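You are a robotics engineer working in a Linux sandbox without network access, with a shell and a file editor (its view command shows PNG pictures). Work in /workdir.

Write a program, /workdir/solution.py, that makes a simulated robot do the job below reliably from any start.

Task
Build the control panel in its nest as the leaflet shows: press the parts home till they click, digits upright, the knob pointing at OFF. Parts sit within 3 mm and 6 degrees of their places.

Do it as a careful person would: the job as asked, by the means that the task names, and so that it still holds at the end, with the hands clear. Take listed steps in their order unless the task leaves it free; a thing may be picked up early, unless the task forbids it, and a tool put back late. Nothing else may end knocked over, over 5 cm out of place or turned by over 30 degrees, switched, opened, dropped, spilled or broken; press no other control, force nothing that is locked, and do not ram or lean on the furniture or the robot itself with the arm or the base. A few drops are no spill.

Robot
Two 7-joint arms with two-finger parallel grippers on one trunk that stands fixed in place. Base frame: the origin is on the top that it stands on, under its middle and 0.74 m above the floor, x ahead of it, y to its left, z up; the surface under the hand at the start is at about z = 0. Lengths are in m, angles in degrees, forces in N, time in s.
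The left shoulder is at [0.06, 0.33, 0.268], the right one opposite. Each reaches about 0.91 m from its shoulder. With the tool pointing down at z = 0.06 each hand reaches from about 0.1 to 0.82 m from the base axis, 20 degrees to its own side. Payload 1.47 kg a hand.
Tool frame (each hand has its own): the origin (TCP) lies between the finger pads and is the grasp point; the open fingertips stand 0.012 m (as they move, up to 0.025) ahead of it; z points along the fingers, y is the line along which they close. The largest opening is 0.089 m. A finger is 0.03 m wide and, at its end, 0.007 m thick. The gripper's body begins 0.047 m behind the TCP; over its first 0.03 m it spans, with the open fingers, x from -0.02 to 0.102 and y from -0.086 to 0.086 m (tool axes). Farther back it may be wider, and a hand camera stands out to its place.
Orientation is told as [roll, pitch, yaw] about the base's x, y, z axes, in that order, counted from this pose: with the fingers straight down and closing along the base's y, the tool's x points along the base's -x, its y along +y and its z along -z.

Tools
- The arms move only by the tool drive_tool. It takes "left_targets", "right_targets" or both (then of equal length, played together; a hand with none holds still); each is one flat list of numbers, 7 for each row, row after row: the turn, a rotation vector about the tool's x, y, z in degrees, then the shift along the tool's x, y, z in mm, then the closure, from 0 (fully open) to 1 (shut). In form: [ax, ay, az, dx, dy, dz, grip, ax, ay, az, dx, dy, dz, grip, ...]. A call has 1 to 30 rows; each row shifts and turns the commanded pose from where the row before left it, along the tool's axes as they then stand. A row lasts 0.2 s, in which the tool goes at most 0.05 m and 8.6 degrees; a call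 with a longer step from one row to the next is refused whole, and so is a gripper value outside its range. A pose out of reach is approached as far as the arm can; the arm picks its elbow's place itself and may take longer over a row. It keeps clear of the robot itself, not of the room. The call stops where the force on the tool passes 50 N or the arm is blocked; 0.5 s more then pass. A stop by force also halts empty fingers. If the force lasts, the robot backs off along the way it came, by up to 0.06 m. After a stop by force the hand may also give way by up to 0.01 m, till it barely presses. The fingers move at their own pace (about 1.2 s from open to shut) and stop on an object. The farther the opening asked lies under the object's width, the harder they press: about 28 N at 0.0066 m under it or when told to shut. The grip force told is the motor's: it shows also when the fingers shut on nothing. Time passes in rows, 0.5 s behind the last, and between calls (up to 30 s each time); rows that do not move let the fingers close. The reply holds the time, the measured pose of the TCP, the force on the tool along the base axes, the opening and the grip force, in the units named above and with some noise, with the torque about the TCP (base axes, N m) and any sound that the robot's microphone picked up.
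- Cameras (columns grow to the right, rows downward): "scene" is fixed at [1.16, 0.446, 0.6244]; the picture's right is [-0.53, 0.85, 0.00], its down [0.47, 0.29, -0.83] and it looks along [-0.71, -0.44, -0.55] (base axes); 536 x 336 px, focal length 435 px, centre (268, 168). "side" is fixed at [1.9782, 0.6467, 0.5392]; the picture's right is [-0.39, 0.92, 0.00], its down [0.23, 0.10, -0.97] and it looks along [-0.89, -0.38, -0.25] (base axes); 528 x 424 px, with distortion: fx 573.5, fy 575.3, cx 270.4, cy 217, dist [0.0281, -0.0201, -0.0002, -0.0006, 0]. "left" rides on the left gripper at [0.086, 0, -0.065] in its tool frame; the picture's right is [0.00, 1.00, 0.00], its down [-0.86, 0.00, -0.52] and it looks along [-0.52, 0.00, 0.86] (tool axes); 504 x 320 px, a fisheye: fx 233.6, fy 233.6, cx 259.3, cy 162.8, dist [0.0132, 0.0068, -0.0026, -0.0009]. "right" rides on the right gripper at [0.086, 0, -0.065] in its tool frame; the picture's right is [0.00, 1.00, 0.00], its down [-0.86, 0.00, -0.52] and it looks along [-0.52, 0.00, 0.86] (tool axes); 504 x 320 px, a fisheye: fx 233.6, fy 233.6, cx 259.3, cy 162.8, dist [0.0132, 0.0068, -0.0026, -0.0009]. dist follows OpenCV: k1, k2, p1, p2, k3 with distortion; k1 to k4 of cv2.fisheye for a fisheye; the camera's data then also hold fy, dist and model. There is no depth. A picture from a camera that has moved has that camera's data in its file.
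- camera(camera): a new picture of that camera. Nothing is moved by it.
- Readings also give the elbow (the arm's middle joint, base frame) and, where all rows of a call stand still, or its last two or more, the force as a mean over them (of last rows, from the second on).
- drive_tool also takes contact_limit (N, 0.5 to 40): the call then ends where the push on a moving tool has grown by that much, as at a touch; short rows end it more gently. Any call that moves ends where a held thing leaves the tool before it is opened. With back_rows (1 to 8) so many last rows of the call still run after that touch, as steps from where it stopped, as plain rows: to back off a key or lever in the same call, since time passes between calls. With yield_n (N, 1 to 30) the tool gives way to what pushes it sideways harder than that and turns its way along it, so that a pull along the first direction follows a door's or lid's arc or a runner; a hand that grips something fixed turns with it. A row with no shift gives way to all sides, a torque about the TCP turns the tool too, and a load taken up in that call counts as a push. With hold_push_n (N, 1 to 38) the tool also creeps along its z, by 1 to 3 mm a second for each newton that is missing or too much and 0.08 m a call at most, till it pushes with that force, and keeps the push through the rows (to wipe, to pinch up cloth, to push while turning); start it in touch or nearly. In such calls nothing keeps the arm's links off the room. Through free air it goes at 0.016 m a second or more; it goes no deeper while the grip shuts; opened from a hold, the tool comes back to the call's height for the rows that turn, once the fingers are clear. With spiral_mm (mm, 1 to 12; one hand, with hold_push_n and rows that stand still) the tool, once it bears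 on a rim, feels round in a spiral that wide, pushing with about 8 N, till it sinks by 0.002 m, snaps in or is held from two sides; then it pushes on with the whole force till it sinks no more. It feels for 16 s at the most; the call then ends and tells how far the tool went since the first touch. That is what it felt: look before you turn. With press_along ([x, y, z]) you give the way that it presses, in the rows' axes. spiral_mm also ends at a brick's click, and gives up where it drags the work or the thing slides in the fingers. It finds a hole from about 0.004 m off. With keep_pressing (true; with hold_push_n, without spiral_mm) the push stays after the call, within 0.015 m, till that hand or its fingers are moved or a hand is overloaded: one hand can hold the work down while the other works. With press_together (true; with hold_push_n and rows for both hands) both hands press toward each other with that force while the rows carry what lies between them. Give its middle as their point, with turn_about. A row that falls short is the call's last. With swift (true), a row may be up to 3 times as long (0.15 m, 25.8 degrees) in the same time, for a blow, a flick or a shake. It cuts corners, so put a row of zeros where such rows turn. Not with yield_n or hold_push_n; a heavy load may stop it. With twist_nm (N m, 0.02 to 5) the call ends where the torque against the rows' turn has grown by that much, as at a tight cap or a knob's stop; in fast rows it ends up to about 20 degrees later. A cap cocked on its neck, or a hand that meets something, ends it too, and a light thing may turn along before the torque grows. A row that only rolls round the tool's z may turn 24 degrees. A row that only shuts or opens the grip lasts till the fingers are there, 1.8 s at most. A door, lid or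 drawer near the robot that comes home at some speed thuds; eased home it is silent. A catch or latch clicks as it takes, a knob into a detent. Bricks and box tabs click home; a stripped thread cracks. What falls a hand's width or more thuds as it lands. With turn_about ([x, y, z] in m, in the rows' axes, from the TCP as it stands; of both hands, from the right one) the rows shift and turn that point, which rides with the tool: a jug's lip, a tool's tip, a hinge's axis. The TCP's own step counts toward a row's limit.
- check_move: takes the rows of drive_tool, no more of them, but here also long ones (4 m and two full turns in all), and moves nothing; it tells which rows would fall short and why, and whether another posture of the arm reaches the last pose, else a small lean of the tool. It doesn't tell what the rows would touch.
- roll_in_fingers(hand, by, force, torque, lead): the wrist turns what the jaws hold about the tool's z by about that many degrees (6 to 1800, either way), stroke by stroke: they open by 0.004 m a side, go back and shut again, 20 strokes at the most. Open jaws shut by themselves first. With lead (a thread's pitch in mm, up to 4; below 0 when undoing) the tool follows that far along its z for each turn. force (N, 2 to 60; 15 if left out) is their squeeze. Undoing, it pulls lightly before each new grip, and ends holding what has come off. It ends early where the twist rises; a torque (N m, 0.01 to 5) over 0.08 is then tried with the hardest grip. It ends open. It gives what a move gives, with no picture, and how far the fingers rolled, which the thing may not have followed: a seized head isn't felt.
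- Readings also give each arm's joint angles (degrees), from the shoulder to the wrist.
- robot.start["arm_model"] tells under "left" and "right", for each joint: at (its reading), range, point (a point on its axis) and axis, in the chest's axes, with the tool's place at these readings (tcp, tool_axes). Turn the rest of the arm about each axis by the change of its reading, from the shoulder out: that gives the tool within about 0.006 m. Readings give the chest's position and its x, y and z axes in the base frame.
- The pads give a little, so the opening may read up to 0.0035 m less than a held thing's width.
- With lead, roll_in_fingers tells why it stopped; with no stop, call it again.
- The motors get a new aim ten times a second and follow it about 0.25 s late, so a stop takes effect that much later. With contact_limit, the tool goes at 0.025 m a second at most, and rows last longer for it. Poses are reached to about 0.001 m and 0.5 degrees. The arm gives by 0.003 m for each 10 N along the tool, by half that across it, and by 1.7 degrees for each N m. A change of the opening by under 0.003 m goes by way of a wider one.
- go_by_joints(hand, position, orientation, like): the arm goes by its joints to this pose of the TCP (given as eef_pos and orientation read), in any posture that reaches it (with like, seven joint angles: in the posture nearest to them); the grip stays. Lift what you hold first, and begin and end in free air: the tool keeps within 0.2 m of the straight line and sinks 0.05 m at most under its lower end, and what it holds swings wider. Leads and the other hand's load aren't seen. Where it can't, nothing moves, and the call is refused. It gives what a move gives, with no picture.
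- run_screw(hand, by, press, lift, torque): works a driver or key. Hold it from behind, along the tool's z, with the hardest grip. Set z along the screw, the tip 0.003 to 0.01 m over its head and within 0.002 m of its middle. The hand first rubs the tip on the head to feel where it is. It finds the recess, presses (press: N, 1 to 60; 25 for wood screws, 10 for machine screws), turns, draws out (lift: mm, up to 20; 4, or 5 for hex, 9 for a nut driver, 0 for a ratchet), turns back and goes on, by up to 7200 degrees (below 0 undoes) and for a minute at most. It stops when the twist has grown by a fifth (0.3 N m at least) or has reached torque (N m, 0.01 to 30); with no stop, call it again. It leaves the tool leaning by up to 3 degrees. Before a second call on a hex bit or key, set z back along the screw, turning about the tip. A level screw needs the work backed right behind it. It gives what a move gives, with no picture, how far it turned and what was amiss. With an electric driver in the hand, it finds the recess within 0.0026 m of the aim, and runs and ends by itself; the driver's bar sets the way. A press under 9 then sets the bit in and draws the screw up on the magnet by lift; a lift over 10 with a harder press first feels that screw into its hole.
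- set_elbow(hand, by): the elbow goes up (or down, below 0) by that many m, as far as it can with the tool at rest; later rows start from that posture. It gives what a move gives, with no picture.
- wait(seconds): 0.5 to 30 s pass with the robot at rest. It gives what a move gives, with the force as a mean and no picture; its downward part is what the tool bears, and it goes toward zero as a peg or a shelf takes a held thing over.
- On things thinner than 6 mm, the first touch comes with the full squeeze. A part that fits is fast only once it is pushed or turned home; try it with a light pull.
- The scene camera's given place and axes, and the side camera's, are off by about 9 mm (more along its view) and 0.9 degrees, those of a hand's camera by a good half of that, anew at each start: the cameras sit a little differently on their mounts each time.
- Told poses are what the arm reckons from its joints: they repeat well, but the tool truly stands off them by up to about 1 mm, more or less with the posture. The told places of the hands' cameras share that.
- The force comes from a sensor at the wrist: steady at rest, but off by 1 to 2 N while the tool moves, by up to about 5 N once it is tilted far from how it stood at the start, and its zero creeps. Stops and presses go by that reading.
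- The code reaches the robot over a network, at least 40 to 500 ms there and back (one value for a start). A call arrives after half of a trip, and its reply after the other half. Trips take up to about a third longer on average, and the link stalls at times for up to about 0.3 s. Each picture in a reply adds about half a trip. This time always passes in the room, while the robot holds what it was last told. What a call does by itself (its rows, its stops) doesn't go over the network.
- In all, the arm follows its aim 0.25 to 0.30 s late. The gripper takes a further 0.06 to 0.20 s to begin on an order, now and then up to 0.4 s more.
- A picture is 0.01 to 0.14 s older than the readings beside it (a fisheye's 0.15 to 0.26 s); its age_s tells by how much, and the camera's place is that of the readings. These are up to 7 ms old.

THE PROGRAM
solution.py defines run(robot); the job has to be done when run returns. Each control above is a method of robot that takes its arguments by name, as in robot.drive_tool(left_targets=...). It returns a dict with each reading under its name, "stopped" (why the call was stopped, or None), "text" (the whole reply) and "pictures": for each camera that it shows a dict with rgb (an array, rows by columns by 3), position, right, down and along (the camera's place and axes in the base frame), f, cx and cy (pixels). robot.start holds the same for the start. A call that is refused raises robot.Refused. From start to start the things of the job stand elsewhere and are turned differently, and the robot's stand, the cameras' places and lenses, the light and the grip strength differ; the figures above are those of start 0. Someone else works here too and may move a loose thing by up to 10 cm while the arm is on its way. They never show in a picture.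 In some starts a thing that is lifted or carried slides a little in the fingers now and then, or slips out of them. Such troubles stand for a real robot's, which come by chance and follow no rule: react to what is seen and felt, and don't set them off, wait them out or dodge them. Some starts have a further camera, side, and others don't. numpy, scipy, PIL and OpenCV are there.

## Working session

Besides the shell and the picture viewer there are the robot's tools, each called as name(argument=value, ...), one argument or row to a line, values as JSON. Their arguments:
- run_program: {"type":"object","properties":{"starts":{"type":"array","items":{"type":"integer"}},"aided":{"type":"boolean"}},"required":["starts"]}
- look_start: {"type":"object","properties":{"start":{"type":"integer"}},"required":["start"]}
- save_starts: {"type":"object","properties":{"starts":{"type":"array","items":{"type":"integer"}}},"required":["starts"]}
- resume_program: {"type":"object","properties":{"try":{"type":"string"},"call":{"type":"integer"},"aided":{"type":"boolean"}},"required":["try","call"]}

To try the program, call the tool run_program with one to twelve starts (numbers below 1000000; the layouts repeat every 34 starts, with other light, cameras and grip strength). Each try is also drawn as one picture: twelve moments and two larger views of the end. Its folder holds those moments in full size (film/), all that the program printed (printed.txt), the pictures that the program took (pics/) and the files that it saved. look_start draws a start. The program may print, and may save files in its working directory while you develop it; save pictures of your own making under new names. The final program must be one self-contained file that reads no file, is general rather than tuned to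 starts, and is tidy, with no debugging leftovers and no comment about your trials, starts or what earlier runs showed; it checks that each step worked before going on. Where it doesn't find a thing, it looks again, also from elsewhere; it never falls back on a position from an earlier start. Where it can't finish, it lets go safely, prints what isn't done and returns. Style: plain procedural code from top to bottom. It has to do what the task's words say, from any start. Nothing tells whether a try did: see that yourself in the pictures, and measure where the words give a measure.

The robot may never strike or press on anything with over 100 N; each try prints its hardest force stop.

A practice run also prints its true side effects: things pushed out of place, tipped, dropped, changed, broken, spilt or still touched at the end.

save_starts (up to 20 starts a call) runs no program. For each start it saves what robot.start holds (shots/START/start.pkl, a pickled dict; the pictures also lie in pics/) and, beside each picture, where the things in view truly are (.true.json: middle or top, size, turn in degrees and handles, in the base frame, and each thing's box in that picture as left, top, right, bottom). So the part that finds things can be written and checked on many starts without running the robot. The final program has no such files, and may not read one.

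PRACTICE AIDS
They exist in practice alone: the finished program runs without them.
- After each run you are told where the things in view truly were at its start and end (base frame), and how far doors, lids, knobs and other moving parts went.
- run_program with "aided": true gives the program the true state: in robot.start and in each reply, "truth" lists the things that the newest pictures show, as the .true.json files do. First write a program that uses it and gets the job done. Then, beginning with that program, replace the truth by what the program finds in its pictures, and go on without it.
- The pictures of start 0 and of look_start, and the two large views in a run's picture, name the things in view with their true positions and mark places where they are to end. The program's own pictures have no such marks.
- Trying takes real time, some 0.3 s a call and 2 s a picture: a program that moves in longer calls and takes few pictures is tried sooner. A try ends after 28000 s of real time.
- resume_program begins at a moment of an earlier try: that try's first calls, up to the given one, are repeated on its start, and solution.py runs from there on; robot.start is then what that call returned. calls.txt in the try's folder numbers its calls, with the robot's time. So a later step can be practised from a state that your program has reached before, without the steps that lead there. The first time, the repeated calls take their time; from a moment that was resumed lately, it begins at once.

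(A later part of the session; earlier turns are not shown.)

```bash
cd /workdir && ls src tmp runs | head -120 && wc -l src/*
```

```text
runs:
003_start0
004_start14
005_start20
006_start0
007_start10
007_start21
007_start26
008_start11
009_start11
010_start11
011_start11
012_start11
013_start11
014_start11
015_start11
016_start11
017_start22
017_start8
017_start9
018_start10
018_start16
018_start21
018_start24
018_start26
018_start28
018_start33

src:
00_head.py
10_geometry.py
20_parts.py
30_arms.py
35_gripper.py
37_room.py
40_vision.py
50_finding.py
60_moves.py
70_survey.py
xbase.py

tmp:
a.jpg
arm.py
b.jpg
big10.pkl
big16.pkl
big21.pkl
big22.pkl
big24.pkl
big26.pkl
big28.pkl
big33.pkl
big8.pkl
big9.pkl
c.jpg
cal1.py
cam.py
e1.py
e2.py
e3.py
ed.py
ev.py
fake.py
far.py
job.pkl
kin.py
lib.py
m0.jpg
m12.jpg
m18.jpg
m24.jpg
m30.jpg
m6.jpg
meas.py
mk.sh
mont.py
o0.jpg
o1.jpg
o2.jpg
ortho.py
s0_left.png
s0_right.png
s0_scene.png
s0_side.png
show.py
t.py
t2.py
truth.py
v14.pkl
vw.py
   18 src/00_head.py
  129 src/10_geometry.py
   94 src/20_parts.py
   73 src/30_arms.py
   19 src/35_gripper.py
   64 src/37_room.py
  183 src/40_vision.py
  116 src/50_finding.py
  118 src/60_moves.py
   31 src/70_survey.py
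   22 src/xbase.py
  867 total
```

```bash
cd /workdir && cat src/00_head.py src/10_geometry.py src/20_parts.py
```

```text
"""Builds the control panel in its nest, step by step as the leaflet shows.

Lengths are in mm and angles in degrees. A pose is a 4 x 4 matrix in the base frame.
"""
from functools import lru_cache
from itertools import product
from types import SimpleNamespace

import cv2
import numpy as np
from numpy.linalg import inv, norm
from scipy.spatial.transform import Rotation

# The robot, its newest readings and all that is known of the bench.
job = SimpleNamespace()
dice = np.random.default_rng(1)


# ------------------------------------------------------------------ geometry

def pose_of(position=(0.0, 0.0, 0.0), rotation=np.eye(3)):
    pose = np.zeros(np.shape(position)[:-1] + (4, 4))
    pose[..., :3, :3], pose[..., :3, 3], pose[..., 3, 3] = rotation[..., :3, :3], position, 1
    return pose


def turn(axes, degrees):
    return pose_of(rotation=Rotation.from_euler(axes, degrees, degrees=True).as_matrix())


def shift(x=0.0, y=0.0, z=0.0):
    return pose_of((x, y, z))


def carry(pose, points):
    """Points of a pose's own frame, in the frame that the pose is given in."""
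    return np.asarray(points) @ pose[:3, :3].T + pose[:3, 3]


def local(pose, points):
    return (np.asarray(points) - pose[:3, 3]) @ pose[:3, :3]


def nudged(pose, step):
    """The pose shifted by step[:3] and turned on the spot by the rotation vector step[3:]."""
    return pose_of(pose[..., :3, 3] + step[..., :3], Rotation.from_rotvec(step[..., 3:]).as_matrix() @ pose[..., :3, :3])


def difference(a, b):
    """The step that takes pose a to pose b."""
    return np.r_[b[:3, 3] - a[:3, 3], Rotation.from_matrix(b[:3, :3] @ a[:3, :3].T).as_rotvec()]


def yaw_of(pose):
    return np.degrees(np.arctan2(pose[1, 0], pose[0, 0]))


def tilt_of(pose):
    return np.degrees(np.arccos(np.clip(pose[2, 2], -1, 1)))


def wrapped(degrees, period=360.0):
    return (degrees + period / 2) % period - period / 2


def unit(vectors):
    return vectors / (norm(vectors, axis=-1, keepdims=True) + 1e-12)


def box(x, y, length, width, bottom, top):
    """A solid is (is it round, centre, half sizes), upright in its thing's frame."""
    return False, np.array([x, y, (bottom + top) / 2]), np.array([length, width, top - bottom]) / 2


def drum(x, y, diameter, bottom, top):
    return (True,) + box(x, y, diameter, diameter, bottom, top)[1:]


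def gap_to(solids, points):
    """Signed distance from each point to the nearest of the solids."""
    gap = np.full(points.shape[:-1], np.inf)
    for is_round, centre, half in solids:
        x, y, z = np.moveaxis(np.abs(points - centre), -1, 0)
        over = np.array([np.hypot(x, y) - half[0], z - half[2]] if is_round else [x - half[0], y - half[1], z - half[2]])
        gap = np.minimum(gap, norm(np.maximum(over, 0), axis=0) + np.minimum(over.max(0), 0))
    return gap


def hidden_by(solids, eye, points, grow):
    """Which of the points lie behind the solids, grown by so much, as seen from the eye."""
    ray = points - eye + 1e-7
    hidden = np.zeros(ray.shape[:-1], bool)
    for is_round, centre, half in solids:
        start, half, enter, leave = eye - centre, half + grow, 0, 1
        if is_round:
            square = ray[..., 0] ** 2 + ray[..., 1] ** 2
            along = ray[..., 0] * start[..., 0] + ray[..., 1] * start[..., 1]
            root = np.sqrt(np.maximum(along ** 2 - square * ((start[..., :2] ** 2).sum(-1) - half[0] ** 2), 0))
            enter, leave = np.maximum((-along - root) / square, 0), np.minimum((-along + root) / square, 1)
        for axis in range(2 * is_round, 3):
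            middle, span = -start[..., axis] / ray[..., axis], half[axis] / np.abs(ray[..., axis])
            enter, leave = np.maximum(enter, middle - span), np.minimum(leave, middle + span)
        hidden |= enter < leave
    return hidden


def edges_of(solids, spacing):
    """Points along the solids' edges, and the edges' directions there. A flat solid is one outline."""
    points, directions = [], []
    for is_round, centre, half in solids:
        levels = (-half[2], half[2]) if half[2] else (0.0,)
        if is_round:
            angle = np.linspace(0, 2 * np.pi, max(8, int(2 * np.pi * half[0] / spacing)), endpoint=False)
            for z in levels:
                points.append(centre + np.c_[half[0] * np.cos(angle), half[0] * np.sin(angle), 0 * angle + z])
                directions.append(np.c_[-np.sin(angle), np.cos(angle), 0 * angle])
            continue
        for axis in range(3 if half[2] > 2 else 2):
            count = max(3, int(2 * half[axis] / spacing))
            spans = [(-half[0], half[0]), (-half[1], half[1]), levels]
            spans[axis] = np.linspace(-half[axis], half[axis], 2 * count + 1)[1::2]
            points.append(centre + np.array(list(product(*spans))))
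            directions.append(np.tile(np.eye(3)[axis], (len(points[-1]), 1)))
    return np.vstack(points), np.vstack(directions)


def flanks_of(solids, eye):
    """Points on the two lines where each round solid's wall turns away from the eye."""
    points = [np.zeros((0, 3))]
    for is_round, centre, half in solids:
        away = eye[:2] - centre[:2]
        if is_round and half[2] > 2 and norm(away) > 2 * half[0]:
            heights = np.linspace(-half[2], half[2], int(1.3 * half[2]) + 2)[1:-1]
            for side in (-1, 1):
                angle = np.arctan2(away[1], away[0]) + side * np.arccos(half[0] / norm(away))
                points.append([centre + (half[0] * np.cos(angle), half[0] * np.sin(angle), z) for z in heights])
    return np.vstack(points)


def skin_of(solids, middle, size):
    """Points strewn over the surface of solids that fill a box of this middle and size, and the normals there."""
    points = middle + size * dice.uniform(-0.5, 0.5, (4000, 3))
    points = points[gap_to(solids, points) < 0][:300 if size[0] > 100 else 120]
    outward = unit(gap_to(solids, points[:, None] + 1e-3 * np.eye(3)) - gap_to(solids, points)[:, None])
    return points - gap_to(solids, points)[:, None] * outward, outward


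# ------------------------------------------------------------------ the things on the bench
# A thing's frame has its origin under its middle. Seen from the panel's front, x is to the right.

# Means and spreads of the logarithms of green, red / green and blue / green, counted from the table's.
COLOURS = {
    "table": ((-0.1, 0.01, -0.02), (0.3, 0.035, 0.055)),
    "pale": ((0.15, -0.07, 0.16), (0.3, 0.05, 0.07)),
    "dark": ((-0.95, -0.06, 0.13), (0.35, 0.09, 0.16)),
    "green": ((-0.4, -0.6, -0.2), (0.5, 0.25, 0.15)),
    "cyan": ((0.0, -0.45, 0.24), (0.4, 0.13, 0.08)),
    "blue": ((-0.6, -0.35, 0.72), (0.6, 0.22, 0.2)),
    "red": ((-0.7, 0.8, 0.05), (0.6, 0.27, 0.2)),
}


def kind_of(period, **paint):
    """A kind of thing from its solids, grouped by colour. Flat solids are marks on the others.

    The period is the turn after which it looks the same, 0 for a round thing.
    """
    shapes = [shape for group in paint.values() for shape in group]
    solids = [shape for shape in shapes if shape[2][2]]
    corners = np.array([centre + sign * half for _, centre, half in solids for sign in (-1, 1)])
    size, middle = np.ptp(corners, axis=0), (corners.min(0) + corners.max(0)) / 2
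    skin, outward = skin_of(solids, middle, size)
    colours = np.full(len(skin), -1)
    for colour, group in paint.items():
        colours[gap_to(group, skin) < 0.1] = list(COLOURS).index(colour) if colour in COLOURS else -1
    return SimpleNamespace(solids=solids, size=size, middle=middle, period=period, large=size[0] > 100,
                           edges=edges_of(shapes, max(size.max() / 120, 3.0 if size[0] > 100 else 1.5)),
                           skin=skin[colours >= 0], outward=outward[colours >= 0], colours=colours[colours >= 0])


def thing_at(name, pose, kind=None):
    return SimpleNamespace(name=name, pose=pose, kind=kind or KINDS[name], views=[], seated=False)


def middle_of(thing):
    return carry(thing.pose, thing.kind.middle)


def button(diameter):
    return [drum(0, 0, diameter, 7, 18), drum(0, 0, 8.6, 0, 7)]


BUTTON_XS = (-24, 2, 28, 54, 80, 118, -120)
KINDS = {
    "nest": kind_of(360, pale=[box(0, -5, 349, 113, 0, 12)],
                    dark=[box(x, 0, 8.4, 59.2, 12, 21.2) for x in (-149.8, 149.8)]
                    + [box(x, y, 38.2, 7.9, 12, 21.2) for x in (-134.9, 134.9) for y in (-33.55, 33.55)]
                    + [drum(x, y, 10, 12.4, 12.4) for x in (-166, 166) for y in (43, -53)]),
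    "leaflet": kind_of(360, pale=[box(0, 148.5, 420, 297, -3, 0)]),
    "tray": kind_of(180, dark=[box(0, 0, 150, 70, 0, 12.5)]),
    "rack": kind_of(180, dark=[box(x, 0, 12, 68, 0, 15) for x in (-97, 97)] + [box(0, 0, 182, 16, 0, 3)]),
    "housing": kind_of(180, dark=[box(0, y, 290, 3, 0, 30) for y in (-27.5, 27.5)]
                       + [box(x, 0, 3, 52, 0, 30) for x in (-143.5, 143.5)] + [box(0, 0, 284, 52, 0, 3)]),
    "board": kind_of(360, green=[box(0, 0, 283, 51, 0, 3)],
                     dark=[box(-118, 11, 20.8, 23, 3, 8.5), box(120, 11, 20.8, 23, 3, 8.5),
                           drum(88, 11, 19, 3, 8.5), box(40, 11, 49, 25, 3, 8.5)],
                     other=[box(-17.5, 8, 22, 20, 3, 20.5), drum(-72, 0, 20, 3, 21), drum(-72, 0, 6, 21, 41)]
                     + [drum(x, -16, 4, 7, 21.3) for x in BUTTON_XS]),
    "fascia": kind_of(360, pale=[box(0, 0, 290, 58, 6, 12)],
                      other=[drum(-72, 0, 42.6, 12, 12), box(40, 11, 44.6, 20.6, 12, 12)]
                      + [drum(x, -16, 9.3, 12, 12) for x in BUTTON_XS]),
    "buzzer": kind_of(0, dark=[drum(0, 0, 14, 0, 17)], other=[drum(0, 0, 4, 17, 17)]),
    "relay": kind_of(180, blue=[box(0, 0, 16, 18, 0, 17)], pale=[box(0, 0, 11.5, 12.5, 17, 17)]),
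    "display": kind_of(360, pale=[box(0, 0, 44, 20, 0, 20)], dark=[box(0, 0, 41, 17, 20, 20)]),
    "ring": kind_of(0, cyan=[drum(0, 0, 42, 0, 26)], other=[drum(0, 0, 21, 26, 26)]),
    "grey button": kind_of(0, pale=button(14)),
    "green button": kind_of(0, green=button(15)),
    "red button": kind_of(0, red=button(14)),
    "window": kind_of(180, dark=[box(0, 0, 50, 26, 4, 11)], other=[box(0, 0, 44, 20, 0, 4), box(0, 0, 42.7, 19, 11, 11)]),
    "knob": kind_of(360, pale=[drum(0, 0, 35, 0, 20)], other=[box(0, 10.5, 2.5, 13, 20, 20)]),
}

# Where the parts belong in the nest's frame, in the order of the leaflet.
SEATS = [(name, shift(x, y, z)) for name, x, y, z in (
    ("housing", 0, 0, 12), ("board", 0, 0, 19.2),
    ("buzzer", 88, 11, 24), ("relay", 120, 11, 24), ("relay", -118, 11, 24),
    ("display", 40, 11, 24), ("ring", -72, 0, 22.2), ("fascia", 0, 0, 36),
    *[("grey button", x, -16, 40.5) for x in BUTTON_XS[:5]],
    ("green button", 118, -16, 40.5), ("red button", -120, -16, 40.5),
    ("window", 40, 11, 44), ("knob", -72, 0, 49))]
PARTS = [name for name, _ in SEATS]
SMALL_PARTS = [name for name in dict.fromkeys(PARTS) if not KINDS[name].large]


def rests_of(kind):
    """The poses in which a thing can lie with its middle above the origin, upright first."""
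    tips = [(0, 0), (90, 0), (180, 0)] + [(0, 90)] * (not kind.solids[0][0])
    return [shift(z=np.abs(turn("xy", tip)[2, :3]) @ kind.size / 2) @ turn("xy", tip) @ pose_of(-kind.middle)
            for tip in tips[:1 if kind.large else None]]
```

```bash
cd /workdir && cat src/30_arms.py src/35_gripper.py src/37_room.py src/40_vision.py
```

```text
# ------------------------------------------------------------------ the arms

SIDE = {"left": 1, "right": -1}
OTHER = {"left": "right", "right": "left"}
SHOULDER = {hand: np.array([60.0, 330.0 * side, 267.9]) for hand, side in SIDE.items()}
SIGNS = {hand: np.array([-side, 1] * 3 + [-side]) for hand, side in SIDE.items()}
LINKS = np.array([(0, 0, 0), (0, 0, 0), (0, 0, 293), (52.5, 0, 0), (-77.5, 0, 342.5), (0, 0, 0), (-76, 0, 97)])
FLANGE = shift(z=149.8) @ turn("z", 180)
JOINT_RANGE = np.array([(-175, -116, -175, -3, -175, -95, -175), (175, 118, 175, 181, 175, 178, 175)])
DOWN = turn("y", 180)
WIDEST = 88.8
CAMERA = shift(86.3, 0, -65) @ turn("zy", (90, -31.15))


def link_poses(hand, joints):
    """For each row of joint angles the poses of the seven links and, last, of the tool."""
    angles = np.radians(np.atleast_2d(joints) * SIGNS[hand])
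    pose, poses = pose_of(SHOULDER[hand]), []
    for index, link in enumerate(LINKS):
        a, b = (2, 0) if index % 2 else (0, 1)
        step = np.tile(pose_of(link), (len(angles), 1, 1))
        step[:, a, a] = step[:, b, b] = np.cos(angles[:, index])
        step[:, b, a] = np.sin(angles[:, index])
        step[:, a, b] = -step[:, b, a]
        pose = pose @ step
        poses.append(pose)
    return np.stack(poses + [pose @ FLANGE], 1)


def in_range(joints, margin):
    return np.all((joints > JOINT_RANGE[0] + margin) & (joints < JOINT_RANGE[1] - margin), -1)


def awkwardness(joints):
    """Least with the elbow straight above the line from shoulder to wrist and no joint near its end."""
    return ((joints[..., 2] / 60) ** 2 + (joints[..., 4] / 90) ** 2 + np.maximum(joints[..., 3] - 160, 0) / 8
            + np.maximum(np.abs(joints[..., 6]) - 150, 0) / 10 + np.maximum(45 - joints[..., 3], 0) / 15)


def postures(hand, tool):
    """Joint angles that put the tool at this pose, the easiest first. The wrist's place round the tool is free."""
    swing = np.radians([0] + [side * angle for angle in (5, 12, 20, 30, 45, 60, 80, 100) for side in (1, -1)])[:, None]
    z7 = tool[:3, 2]
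    behind = tool[:3, 3] - (FLANGE[2, 3] + LINKS[6, 2]) * z7 - SHOULDER[hand]
    inward = unit(np.cross((-behind[1], behind[0], 0), z7))
    x6 = np.cos(swing) * inward + np.sin(swing) * np.cross(z7, inward)
    y6 = np.cross(z7, x6)
    wrist = behind - LINKS[6, 0] * x6
    upper, fore = LINKS[2, 2] + 1j * LINKS[3, 0], LINKS[4, 2] + 1j * LINKS[4, 0]
    bend = ((wrist ** 2).sum(1) - abs(upper) ** 2 - abs(fore) ** 2) / (2 * abs(upper * fore))
    q4 = np.arccos(np.clip(bend, -1, 1)) + np.angle(upper / fore)
    lean = np.angle(fore + upper * np.exp(-1j * q4))[:, None]
    line = unit(wrist)
    along = (y6 * line).sum(1, keepdims=True)
    across = unit(y6 - along * line)
    share = -along / np.tan(lean) / np.sqrt(1 - along ** 2 + 1e-12)
    aside = share * across + np.sqrt(np.maximum(1 - share ** 2, 0)) * np.cross(line, across)
    z4, x4 = np.cos(lean) * line + np.sin(lean) * aside, np.sin(lean) * line - np.cos(lean) * aside
    y4 = np.cross(z4, x4)
    z3 = np.cos(q4)[:, None] * z4 - np.sin(q4)[:, None] * x4
    x3 = np.cross(y4, z3)
    q3 = np.arctan(-y4[:, 2] / (x3[:, 2] + 1e-9))
    y2 = np.sin(q3)[:, None] * x3 + np.cos(q3)[:, None] * y4
    q1 = np.arctan2(-y2[:, 0], y2[:, 1])
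    q2 = np.arctan2(z3[:, 0] * np.cos(q1) + z3[:, 1] * np.sin(q1), z3[:, 2])
    q5 = np.arctan2(-(y6 * x4).sum(1), (y6 * y4).sum(1))
    q6 = np.arctan2(np.cross(y6, z4) @ z7, z4 @ z7)
    q7 = np.arctan2(-y6 @ tool[:3, 0], -x6 @ tool[:3, 0])
    joints = np.degrees(np.c_[q1, q2, q3, q4, q5, q6, q7]) * SIGNS[hand]
    joints = joints[(np.abs(bend) < 0.998) & (np.abs(share[:, 0]) < 1) & in_range(joints, 4)]
    return joints[np.argsort(awkwardness(joints))]


def finger_tip(opening):
    """How far the fingertips stand ahead of the TCP."""
    return np.sqrt(55 ** 2 - (35.5 - (WIDEST - opening) / 2) ** 2) - 30


@lru_cache
def gripper_kind(opening):
    """Fingers, links, body and camera in the tool's frame."""
    tip = finger_tip(opening)
    finger = [(30, 0, 7, 43, 0), (16, 7, 12, 43, 7), (20, 0, 22, 55, 38), (24, 0, 36, 72, 52)]
    return kind_of(360, dark=[box(0, side * (opening + inner + outer) / 2, width, outer - inner, tip - back, tip - front)
                              for width, inner, outer, back, front in finger for side in (-1, 1)]
                   + [box(0, 0, 44, 104, -110, -46), box(-9, 0, 100, 108, -150, -69), box(72, 0, 82, 36, -104, -51)])


def gripper_at(tool, opening):
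    return thing_at("gripper", tool, gripper_kind(round(opening)))


# ------------------------------------------------------------------ room to move

# Balls that wrap the right arm: link, centre in that link's frame, radius. The left arm is its mirror image.
BALLS = np.array([
    (1, 0, 75, 0, 54), (1, 0, 72, 60, 48), (1, 0, 45, 125, 50), (1, 0, 10, 180, 48), (1, 0, 0, 235, 46),
    (2, 25, 0, -25, 48), (3, 0, 0, 0, 48), (3, 0, -65, 0, 52), (3, -35, -62, 45, 44), (3, -62, -40, 105, 44),
    (3, -77, -8, 165, 42), (4, 0, -5, -120, 42), (4, 0, -40, -65, 42), (4, 0, -48, 0, 44), (5, 0, 15, 0, 44),
    (5, -76, 0, 0, 48), (5, -76, 0, 55, 46), (6, 0, 0, 15, 50)])
KINDS["column"] = kind_of(360, other=[drum(0, 0, 128, 0, 12), drum(0, 0, 104, 12, 325), box(-70, 0, 64, 56, 0, 60)])
KINDS["pole foot"] = kind_of(360, other=[drum(0, 0, 102, 0, 42), drum(0, 0, 78, 42, 86), box(-16, 0, 192, 48, 86, 108)])
KINDS["pole"] = kind_of(0, other=[drum(0, 0, 40, 0, 700)])
STAND = [("column", shift(60, 330)), ("column", shift(60, -330)), ("pole foot", shift()),
         ("pole", shift(-5, 0, 108) @ turn("y", -13))]
KINDS["wall and meter"] = kind_of(360, other=[box(0, 580, 2400, 100, 0, 900), box(-440, 370, 220, 290, 0, 110)])
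PARKED = {hand: postures(hand, shift(280, 330 * side, 430) @ turn("z", 180) @ DOWN)[0] for hand, side in SIDE.items()}
IDLE_ARM = {hand: thing_at("arm", np.eye(4), kind_of(360, other=[
    box(-50, -290 * side, 350, 200, 200, 560), box(90, -350 * side, 620, 220, 400, 740)])) for hand, side in SIDE.items()}
AMPLE = 20.0


def gap_between(a, b):
    """The gap between two things, as far as it is less than ample."""
    gap = AMPLE
    if norm(middle_of(a) - middle_of(b)) < (norm(a.kind.size) + norm(b.kind.size)) / 2 + gap:
        for one, other in ((a, b), (b, a)):
            points = carry(inv(other.pose) @ one.pose, np.vstack([one.kind.edges[0], one.kind.solids[0][1]]))
            points = points[(np.abs(points - other.kind.middle) < other.kind.size / 2 + gap).all(1)]
            if len(points):
                gap = min(gap, gap_to(other.kind.solids, points).min())
    return gap


def lowest_of(thing):
    return carry(thing.pose, thing.kind.edges[0])[:, 2].min()


def room_round(thing, others):
    return min([gap_between(thing, other) for other in others], default=AMPLE)


def all_but(*things):
    return [other for other in job.things if not any(other is thing for thing in things)]


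def balls_of(hand, joints):
    links = link_poses(hand, joints)[:, BALLS[:, 0]]
    return np.einsum("kbij,bj->kbi", links[..., :3, :3], BALLS[:, 1:4] * (1, -SIDE[hand], 1)) + links[..., :3, 3]


def arm_room(hand, joints):
    """For each row of joint angles the least gap between the arm and the table, the things and its own upper part."""
    balls, radii = balls_of(hand, joints), BALLS[:, 4]
    gaps = balls[..., 2].copy()
    for thing in job.things + [IDLE_ARM[hand]]:
        first = 4 if thing.name == "column" else 0
        if thing is not job.held[hand]:
            gaps[:, first:] = np.minimum(gaps[:, first:], gap_to(thing.kind.solids, local(thing.pose, balls[:, first:])))
    tools = inv(link_poses(hand, joints)[:, -1])
    own = gap_to(gripper_kind(88).solids[6:], np.einsum("kij,kbj->kbi", tools[:, :3, :3], balls) + tools[:, None, :3, 3])
    gaps[:, :13] = np.minimum(gaps[:, :13], own[:, :13])
    folded = norm(balls[:, :4, None] - balls[:, None, 12:], axis=-1) - radii[:4, None] - radii[12:]
    return np.minimum((gaps - radii).min(1), folded.min((1, 2)))


# ------------------------------------------------------------------ seeing with the hand cameras

def told_pose(picture):
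    axes = np.array([picture["right"], picture["down"], picture["along"]]).T
    return pose_of(1000 * np.array(picture["position"]), Rotation.from_matrix(axes).as_matrix())


def tones_of(rgb):
    red, green, blue = np.log(cv2.GaussianBlur(np.float32(rgb), None, 0.7) + 12).transpose(2, 0, 1)
    return np.dstack([green, red - green, blue - green])


def likeness(tones, mean, spread):
    return np.exp(-0.5 * (((tones - np.float32(mean)) / np.float32(spread)) ** 2).sum(-1, keepdims=True))


def table_tone(picture):
    """The commonest tone near beige."""
    tones, table = tones_of(picture["rgb"]), (5.1, 0.08, -0.2)
    for spread in (0.06, 0.04, 0.03, 0.02, 0.02, 0.02):
        weight = likeness(tones, table, (0.3, spread, spread))
        table = (weight * tones).sum((0, 1)) / weight.sum()
    return table


def colours_of(rgb, table):
    """For each pixel the chances of the colours, judged against the table round about."""
    tones = tones_of(rgb)
    small = tones[2::4, 2::4]
    weight = likeness(small, table, (0.3, 0.025, 0.025))
    near = (cv2.GaussianBlur(weight * small, None, 5) + 0.02 * table) / (cv2.GaussianBlur(weight, None, 5) + 0.02)[..., None]
    tones -= cv2.resize(near, tones.shape[1::-1])
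    tones[..., 0] = np.clip(tones[..., 0], -1.2, 0.4)
    odds = np.dstack([likeness(tones, mean, spread) for mean, spread in COLOURS.values()])
    return odds / (odds.sum(-1, keepdims=True) + np.float32(1e-4))


def view_of(hand, picture, tool, opening):
    """A picture with its colours and its field of edge directions (doubled angles, as complex numbers)."""
    rgb = np.float32(picture["rgb"])
    soft = cv2.GaussianBlur(np.sqrt(rgb + 10), None, 0.8)
    slope = cv2.Sobel(soft, -1, 1, 0) + 1j * cv2.Sobel(soft, -1, 0, 1)
    power = (np.abs(slope) ** 2).sum(-1)
    return SimpleNamespace(hand=hand, lens=picture, tool=tool, opening=opening, rgb=rgb,
                           field=(slope ** 2).sum(-1) / (power + 3 + 4 * np.median(power)),
                           colours=colours_of(rgb, job.table[hand]))


def eye_of(view):
    return pose_of(job.offset[view.hand]) @ view.tool @ job.mount[view.hand]


def fisheye(view, angle):
    return np.polyval([*view.lens["dist"][::-1], 1], angle ** 2)


def project(view, points):
    seen = local(eye_of(view), points)
    aside = np.hypot(seen[..., :1], seen[..., 1:2]) + 1e-9
    angle = np.minimum(np.arctan2(aside, seen[..., 2:]), 1.4)
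    return seen[..., :2] * (view.lens["f"] * angle * fisheye(view, angle) / aside) + (view.lens["cx"], view.lens["cy"])


def sample(image, pixels):
    values = cv2.remap(image, pixels.reshape(len(pixels), -1, 2).astype(np.float32), None, cv2.INTER_CUBIC)
    return values.reshape(pixels.shape[:-1] + image.shape[2:])


def in_sight(view, points, others=()):
    """Which points the view shows, hidden neither by the fingers nor by the other things."""
    x, y = np.moveaxis(project(view, points), -1, 0)
    seen = ((x > 5) & (y > 5) & (x < view.rgb.shape[1] - 6) & (y < view.rgb.shape[0] - 6)
            & (np.hypot(x - view.lens["cx"], y - view.lens["cy"]) < view.lens["f"]))
    eye, tool, low = eye_of(view)[:3, 3], pose_of(job.offset[view.hand]) @ view.tool, seen & (y > view.lens["cy"] - 15)
    seen[low] = ~hidden_by(gripper_at(tool, view.opening).kind.solids[:9], local(tool, eye), local(tool, points[low]), 1)
    centre = points.reshape(-1, 3).mean(0, keepdims=True)
    reach = np.abs(points - centre).max() * 1.5
    for other in others:
        hull, start = [(False, other.kind.middle, other.kind.size / 2)], local(other.pose, eye)
        if hidden_by(hull, start, local(other.pose, centre), reach)[0]:
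            near = seen.copy()
            near[seen] = hidden_by(hull, start, local(other.pose, points[seen]), 0)
            seen[near] = ~hidden_by(other.kind.solids * bool(near.any()), start, local(other.pose, points[near]), -0.1)
    return seen


def agreement(kind, poses, views, others):
    """For each of these poses of a thing, how well the views show its colours and its edges (0 to 1)."""
    edges, directions = (values[::1 + len(values) // 250] for values in kind.edges)
    probes, count = np.vstack([kind.skin, edges]), len(kind.skin)
    points = probes @ poses[:, :3, :3].transpose(0, 2, 1) + poses[:, None, :3, 3]
    ahead = points[:, count:] + 0.1 * directions @ poses[:, :3, :3].transpose(0, 2, 1)
    hits, tries = np.zeros((2, len(poses), len(probes)))
    for view in views:
        seen = in_sight(view, points, others)
        seen &= ~hidden_by(kind.solids, (inv(poses) @ eye_of(view))[:, None, :3, 3], probes, -0.15)
        pixels = project(view, points)
        along = (project(view, ahead) - pixels[:, count:]) @ (1, 1j) + 1e-9
        x, y = np.moveaxis(np.rint(pixels * seen[..., None]).astype(int), -1, 0)
        hits += seen * np.c_[view.colours[y[:, :count], x[:, :count], kind.colours],
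                             -(view.field[y[:, count:], x[:, count:]] * along.conj() / along).real]
        tries += seen
    upward = np.c_[np.maximum(poses[:, 2, :3] @ kind.outward.T, 0.2), np.ones((len(poses), len(edges)))]
    return np.mean([hit.mean(1) / (tried.mean(1) + 0.03)
                    for hit, tried in zip(np.hsplit(upward * hits, [count]), np.hsplit(upward * tries, [count]))], 0)


def edge_errors(view, kind, pose, others, reach):
    """Edge points in sight, their pixels per mm across the edge, how far off the picture's edge is, and a weight."""
    eye = local(pose, eye_of(view)[:3, 3])
    flanks = flanks_of(kind.solids, eye)
    points = np.vstack([kind.edges[0], flanks])
    directions = np.vstack([kind.edges[1], np.tile((0, 0, 1), (len(flanks), 1))])
    seen = in_sight(view, carry(pose, points), others) & ~hidden_by(kind.solids, eye, points, -0.15)
    points, directions = carry(pose, points[seen]), directions[seen] @ pose[:3, :3].T
    if not len(points):
        return points, points, np.zeros(0), np.zeros(0)
    pixels = project(view, points)
    rates = 10 * (project(view, points[:, None] + 0.1 * np.eye(3)) - pixels[:, None])
    along = unit(np.einsum("ni,nij->nj", directions, rates))
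    normals, steps = along[:, ::-1] * (1, -1), np.arange(-reach - 1, reach + 1.1, 0.5)
    across = pixels[:, None] + normals[:, None] * steps[:, None]
    profile = sum(sample(view.rgb, across + k * along[:, None]) for k in (-1, 0, 1)) / 3
    slope = norm(profile[:, 2:] - profile[:, :-2], axis=-1)
    before, here, after = slope[:, :-2], slope[:, 1:-1], slope[:, 2:]
    merit = ((here >= after) & (here > before) & (here > 4)) * np.sqrt(here) * np.exp(-1.4 * (steps[2:-2] / reach) ** 2)
    best = np.arange(len(points)), merit.argmax(1)
    error = steps[2:-2][best[1]] + np.clip(
        0.25 * (before - after)[best] / np.minimum((before + after - 2 * here)[best], -1e-6), -0.5, 0.5)
    weight = (merit[best] > 0) * np.minimum(here[best] / 25, 1) / (1 + (error / (0.3 * reach)) ** 2)
    return points, np.einsum("nij,nj->ni", rates, normals), error, weight


FLAT = (20, 20, 0.001, 0.001, 0.001, 30)
FREE = (20, 20, 20, 30, 30, 30)


def fitted(kind, pose, views, others=(), slack=FLAT, axes=np.eye(4), reaches=(3, 2, 1.5, 1.5)):
    """The pose that lays a thing's edges on those of the pictures.

    Slack tells how far the given pose may be off, along and round the given axes.
    """
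    both = np.kron(np.eye(2), axes[:3, :3])
    stiffness = both @ np.diag(1 / np.r_[slack[:3], np.radians(slack[3:])] ** 2) @ both.T
    if not kind.period:
        stiffness[3:, 3:] += 1e6 * np.outer(pose[:3, 2], pose[:3, 2])
    given = pose
    for reach in reaches:
        matrix, pull = stiffness.copy(), stiffness @ difference(pose, given)
        for view in views:
            points, rates, error, weight = edge_errors(view, kind, pose, others, reach)
            rows = np.c_[rates, np.cross(points - pose[:3, 3], rates)]
            matrix += rows.T @ (rows * weight[:, None])
            pull += rows.T @ (weight * error)
        pose = nudged(pose, np.linalg.solve(matrix, pull))
    return pose


def calibrate(views, things, reaches):
    """Fits the cameras' mounts, the arms' small offsets and the given things to all views at once."""
    first = {"left": 0, "right": 9}
    stiffness = np.r_[np.tile([1.0] * 6 + [100] * 3, 2),
                      np.ravel([[1, 1, 1e9, 1e12, 1e12, 1] if thing.name == "nest" else [1] * 6 for thing in things])]
    for reach in reaches:
        matrix, pull = np.diag(stiffness), np.zeros(len(stiffness))
        for hand, at in first.items():
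            pull[at + 6:at + 9] = -100 * job.offset[hand]
        for (index, thing), view in product(enumerate(things), views):
            others = [other for other in things if other is not thing]
            points, rates, error, weight = edge_errors(view, thing.kind, thing.pose, others, reach)
            eye, rows, at = eye_of(view), np.zeros((len(points), len(pull))), first[view.hand]
            rows[:, at:at + 9] = -np.c_[rates @ eye[:3, :3], np.cross(points - eye[:3, 3], rates) @ eye[:3, :3], rates]
            rows[:, 18 + 6 * index:24 + 6 * index] = np.c_[rates, np.cross(points - thing.pose[:3, 3], rates)]
            matrix += rows.T @ (rows * weight[:, None])
            pull += rows.T @ (weight * error)
        step = np.linalg.solve(matrix, pull)
        for hand, at in first.items():
            job.mount[hand] = job.mount[hand] @ nudged(np.eye(4), step[at:at + 6])
            job.offset[hand] = job.offset[hand] + step[at + 6:at + 9]
        for thing, change in zip(things, step[18:].reshape(-1, 6)):
            thing.pose = nudged(thing.pose, change)
```

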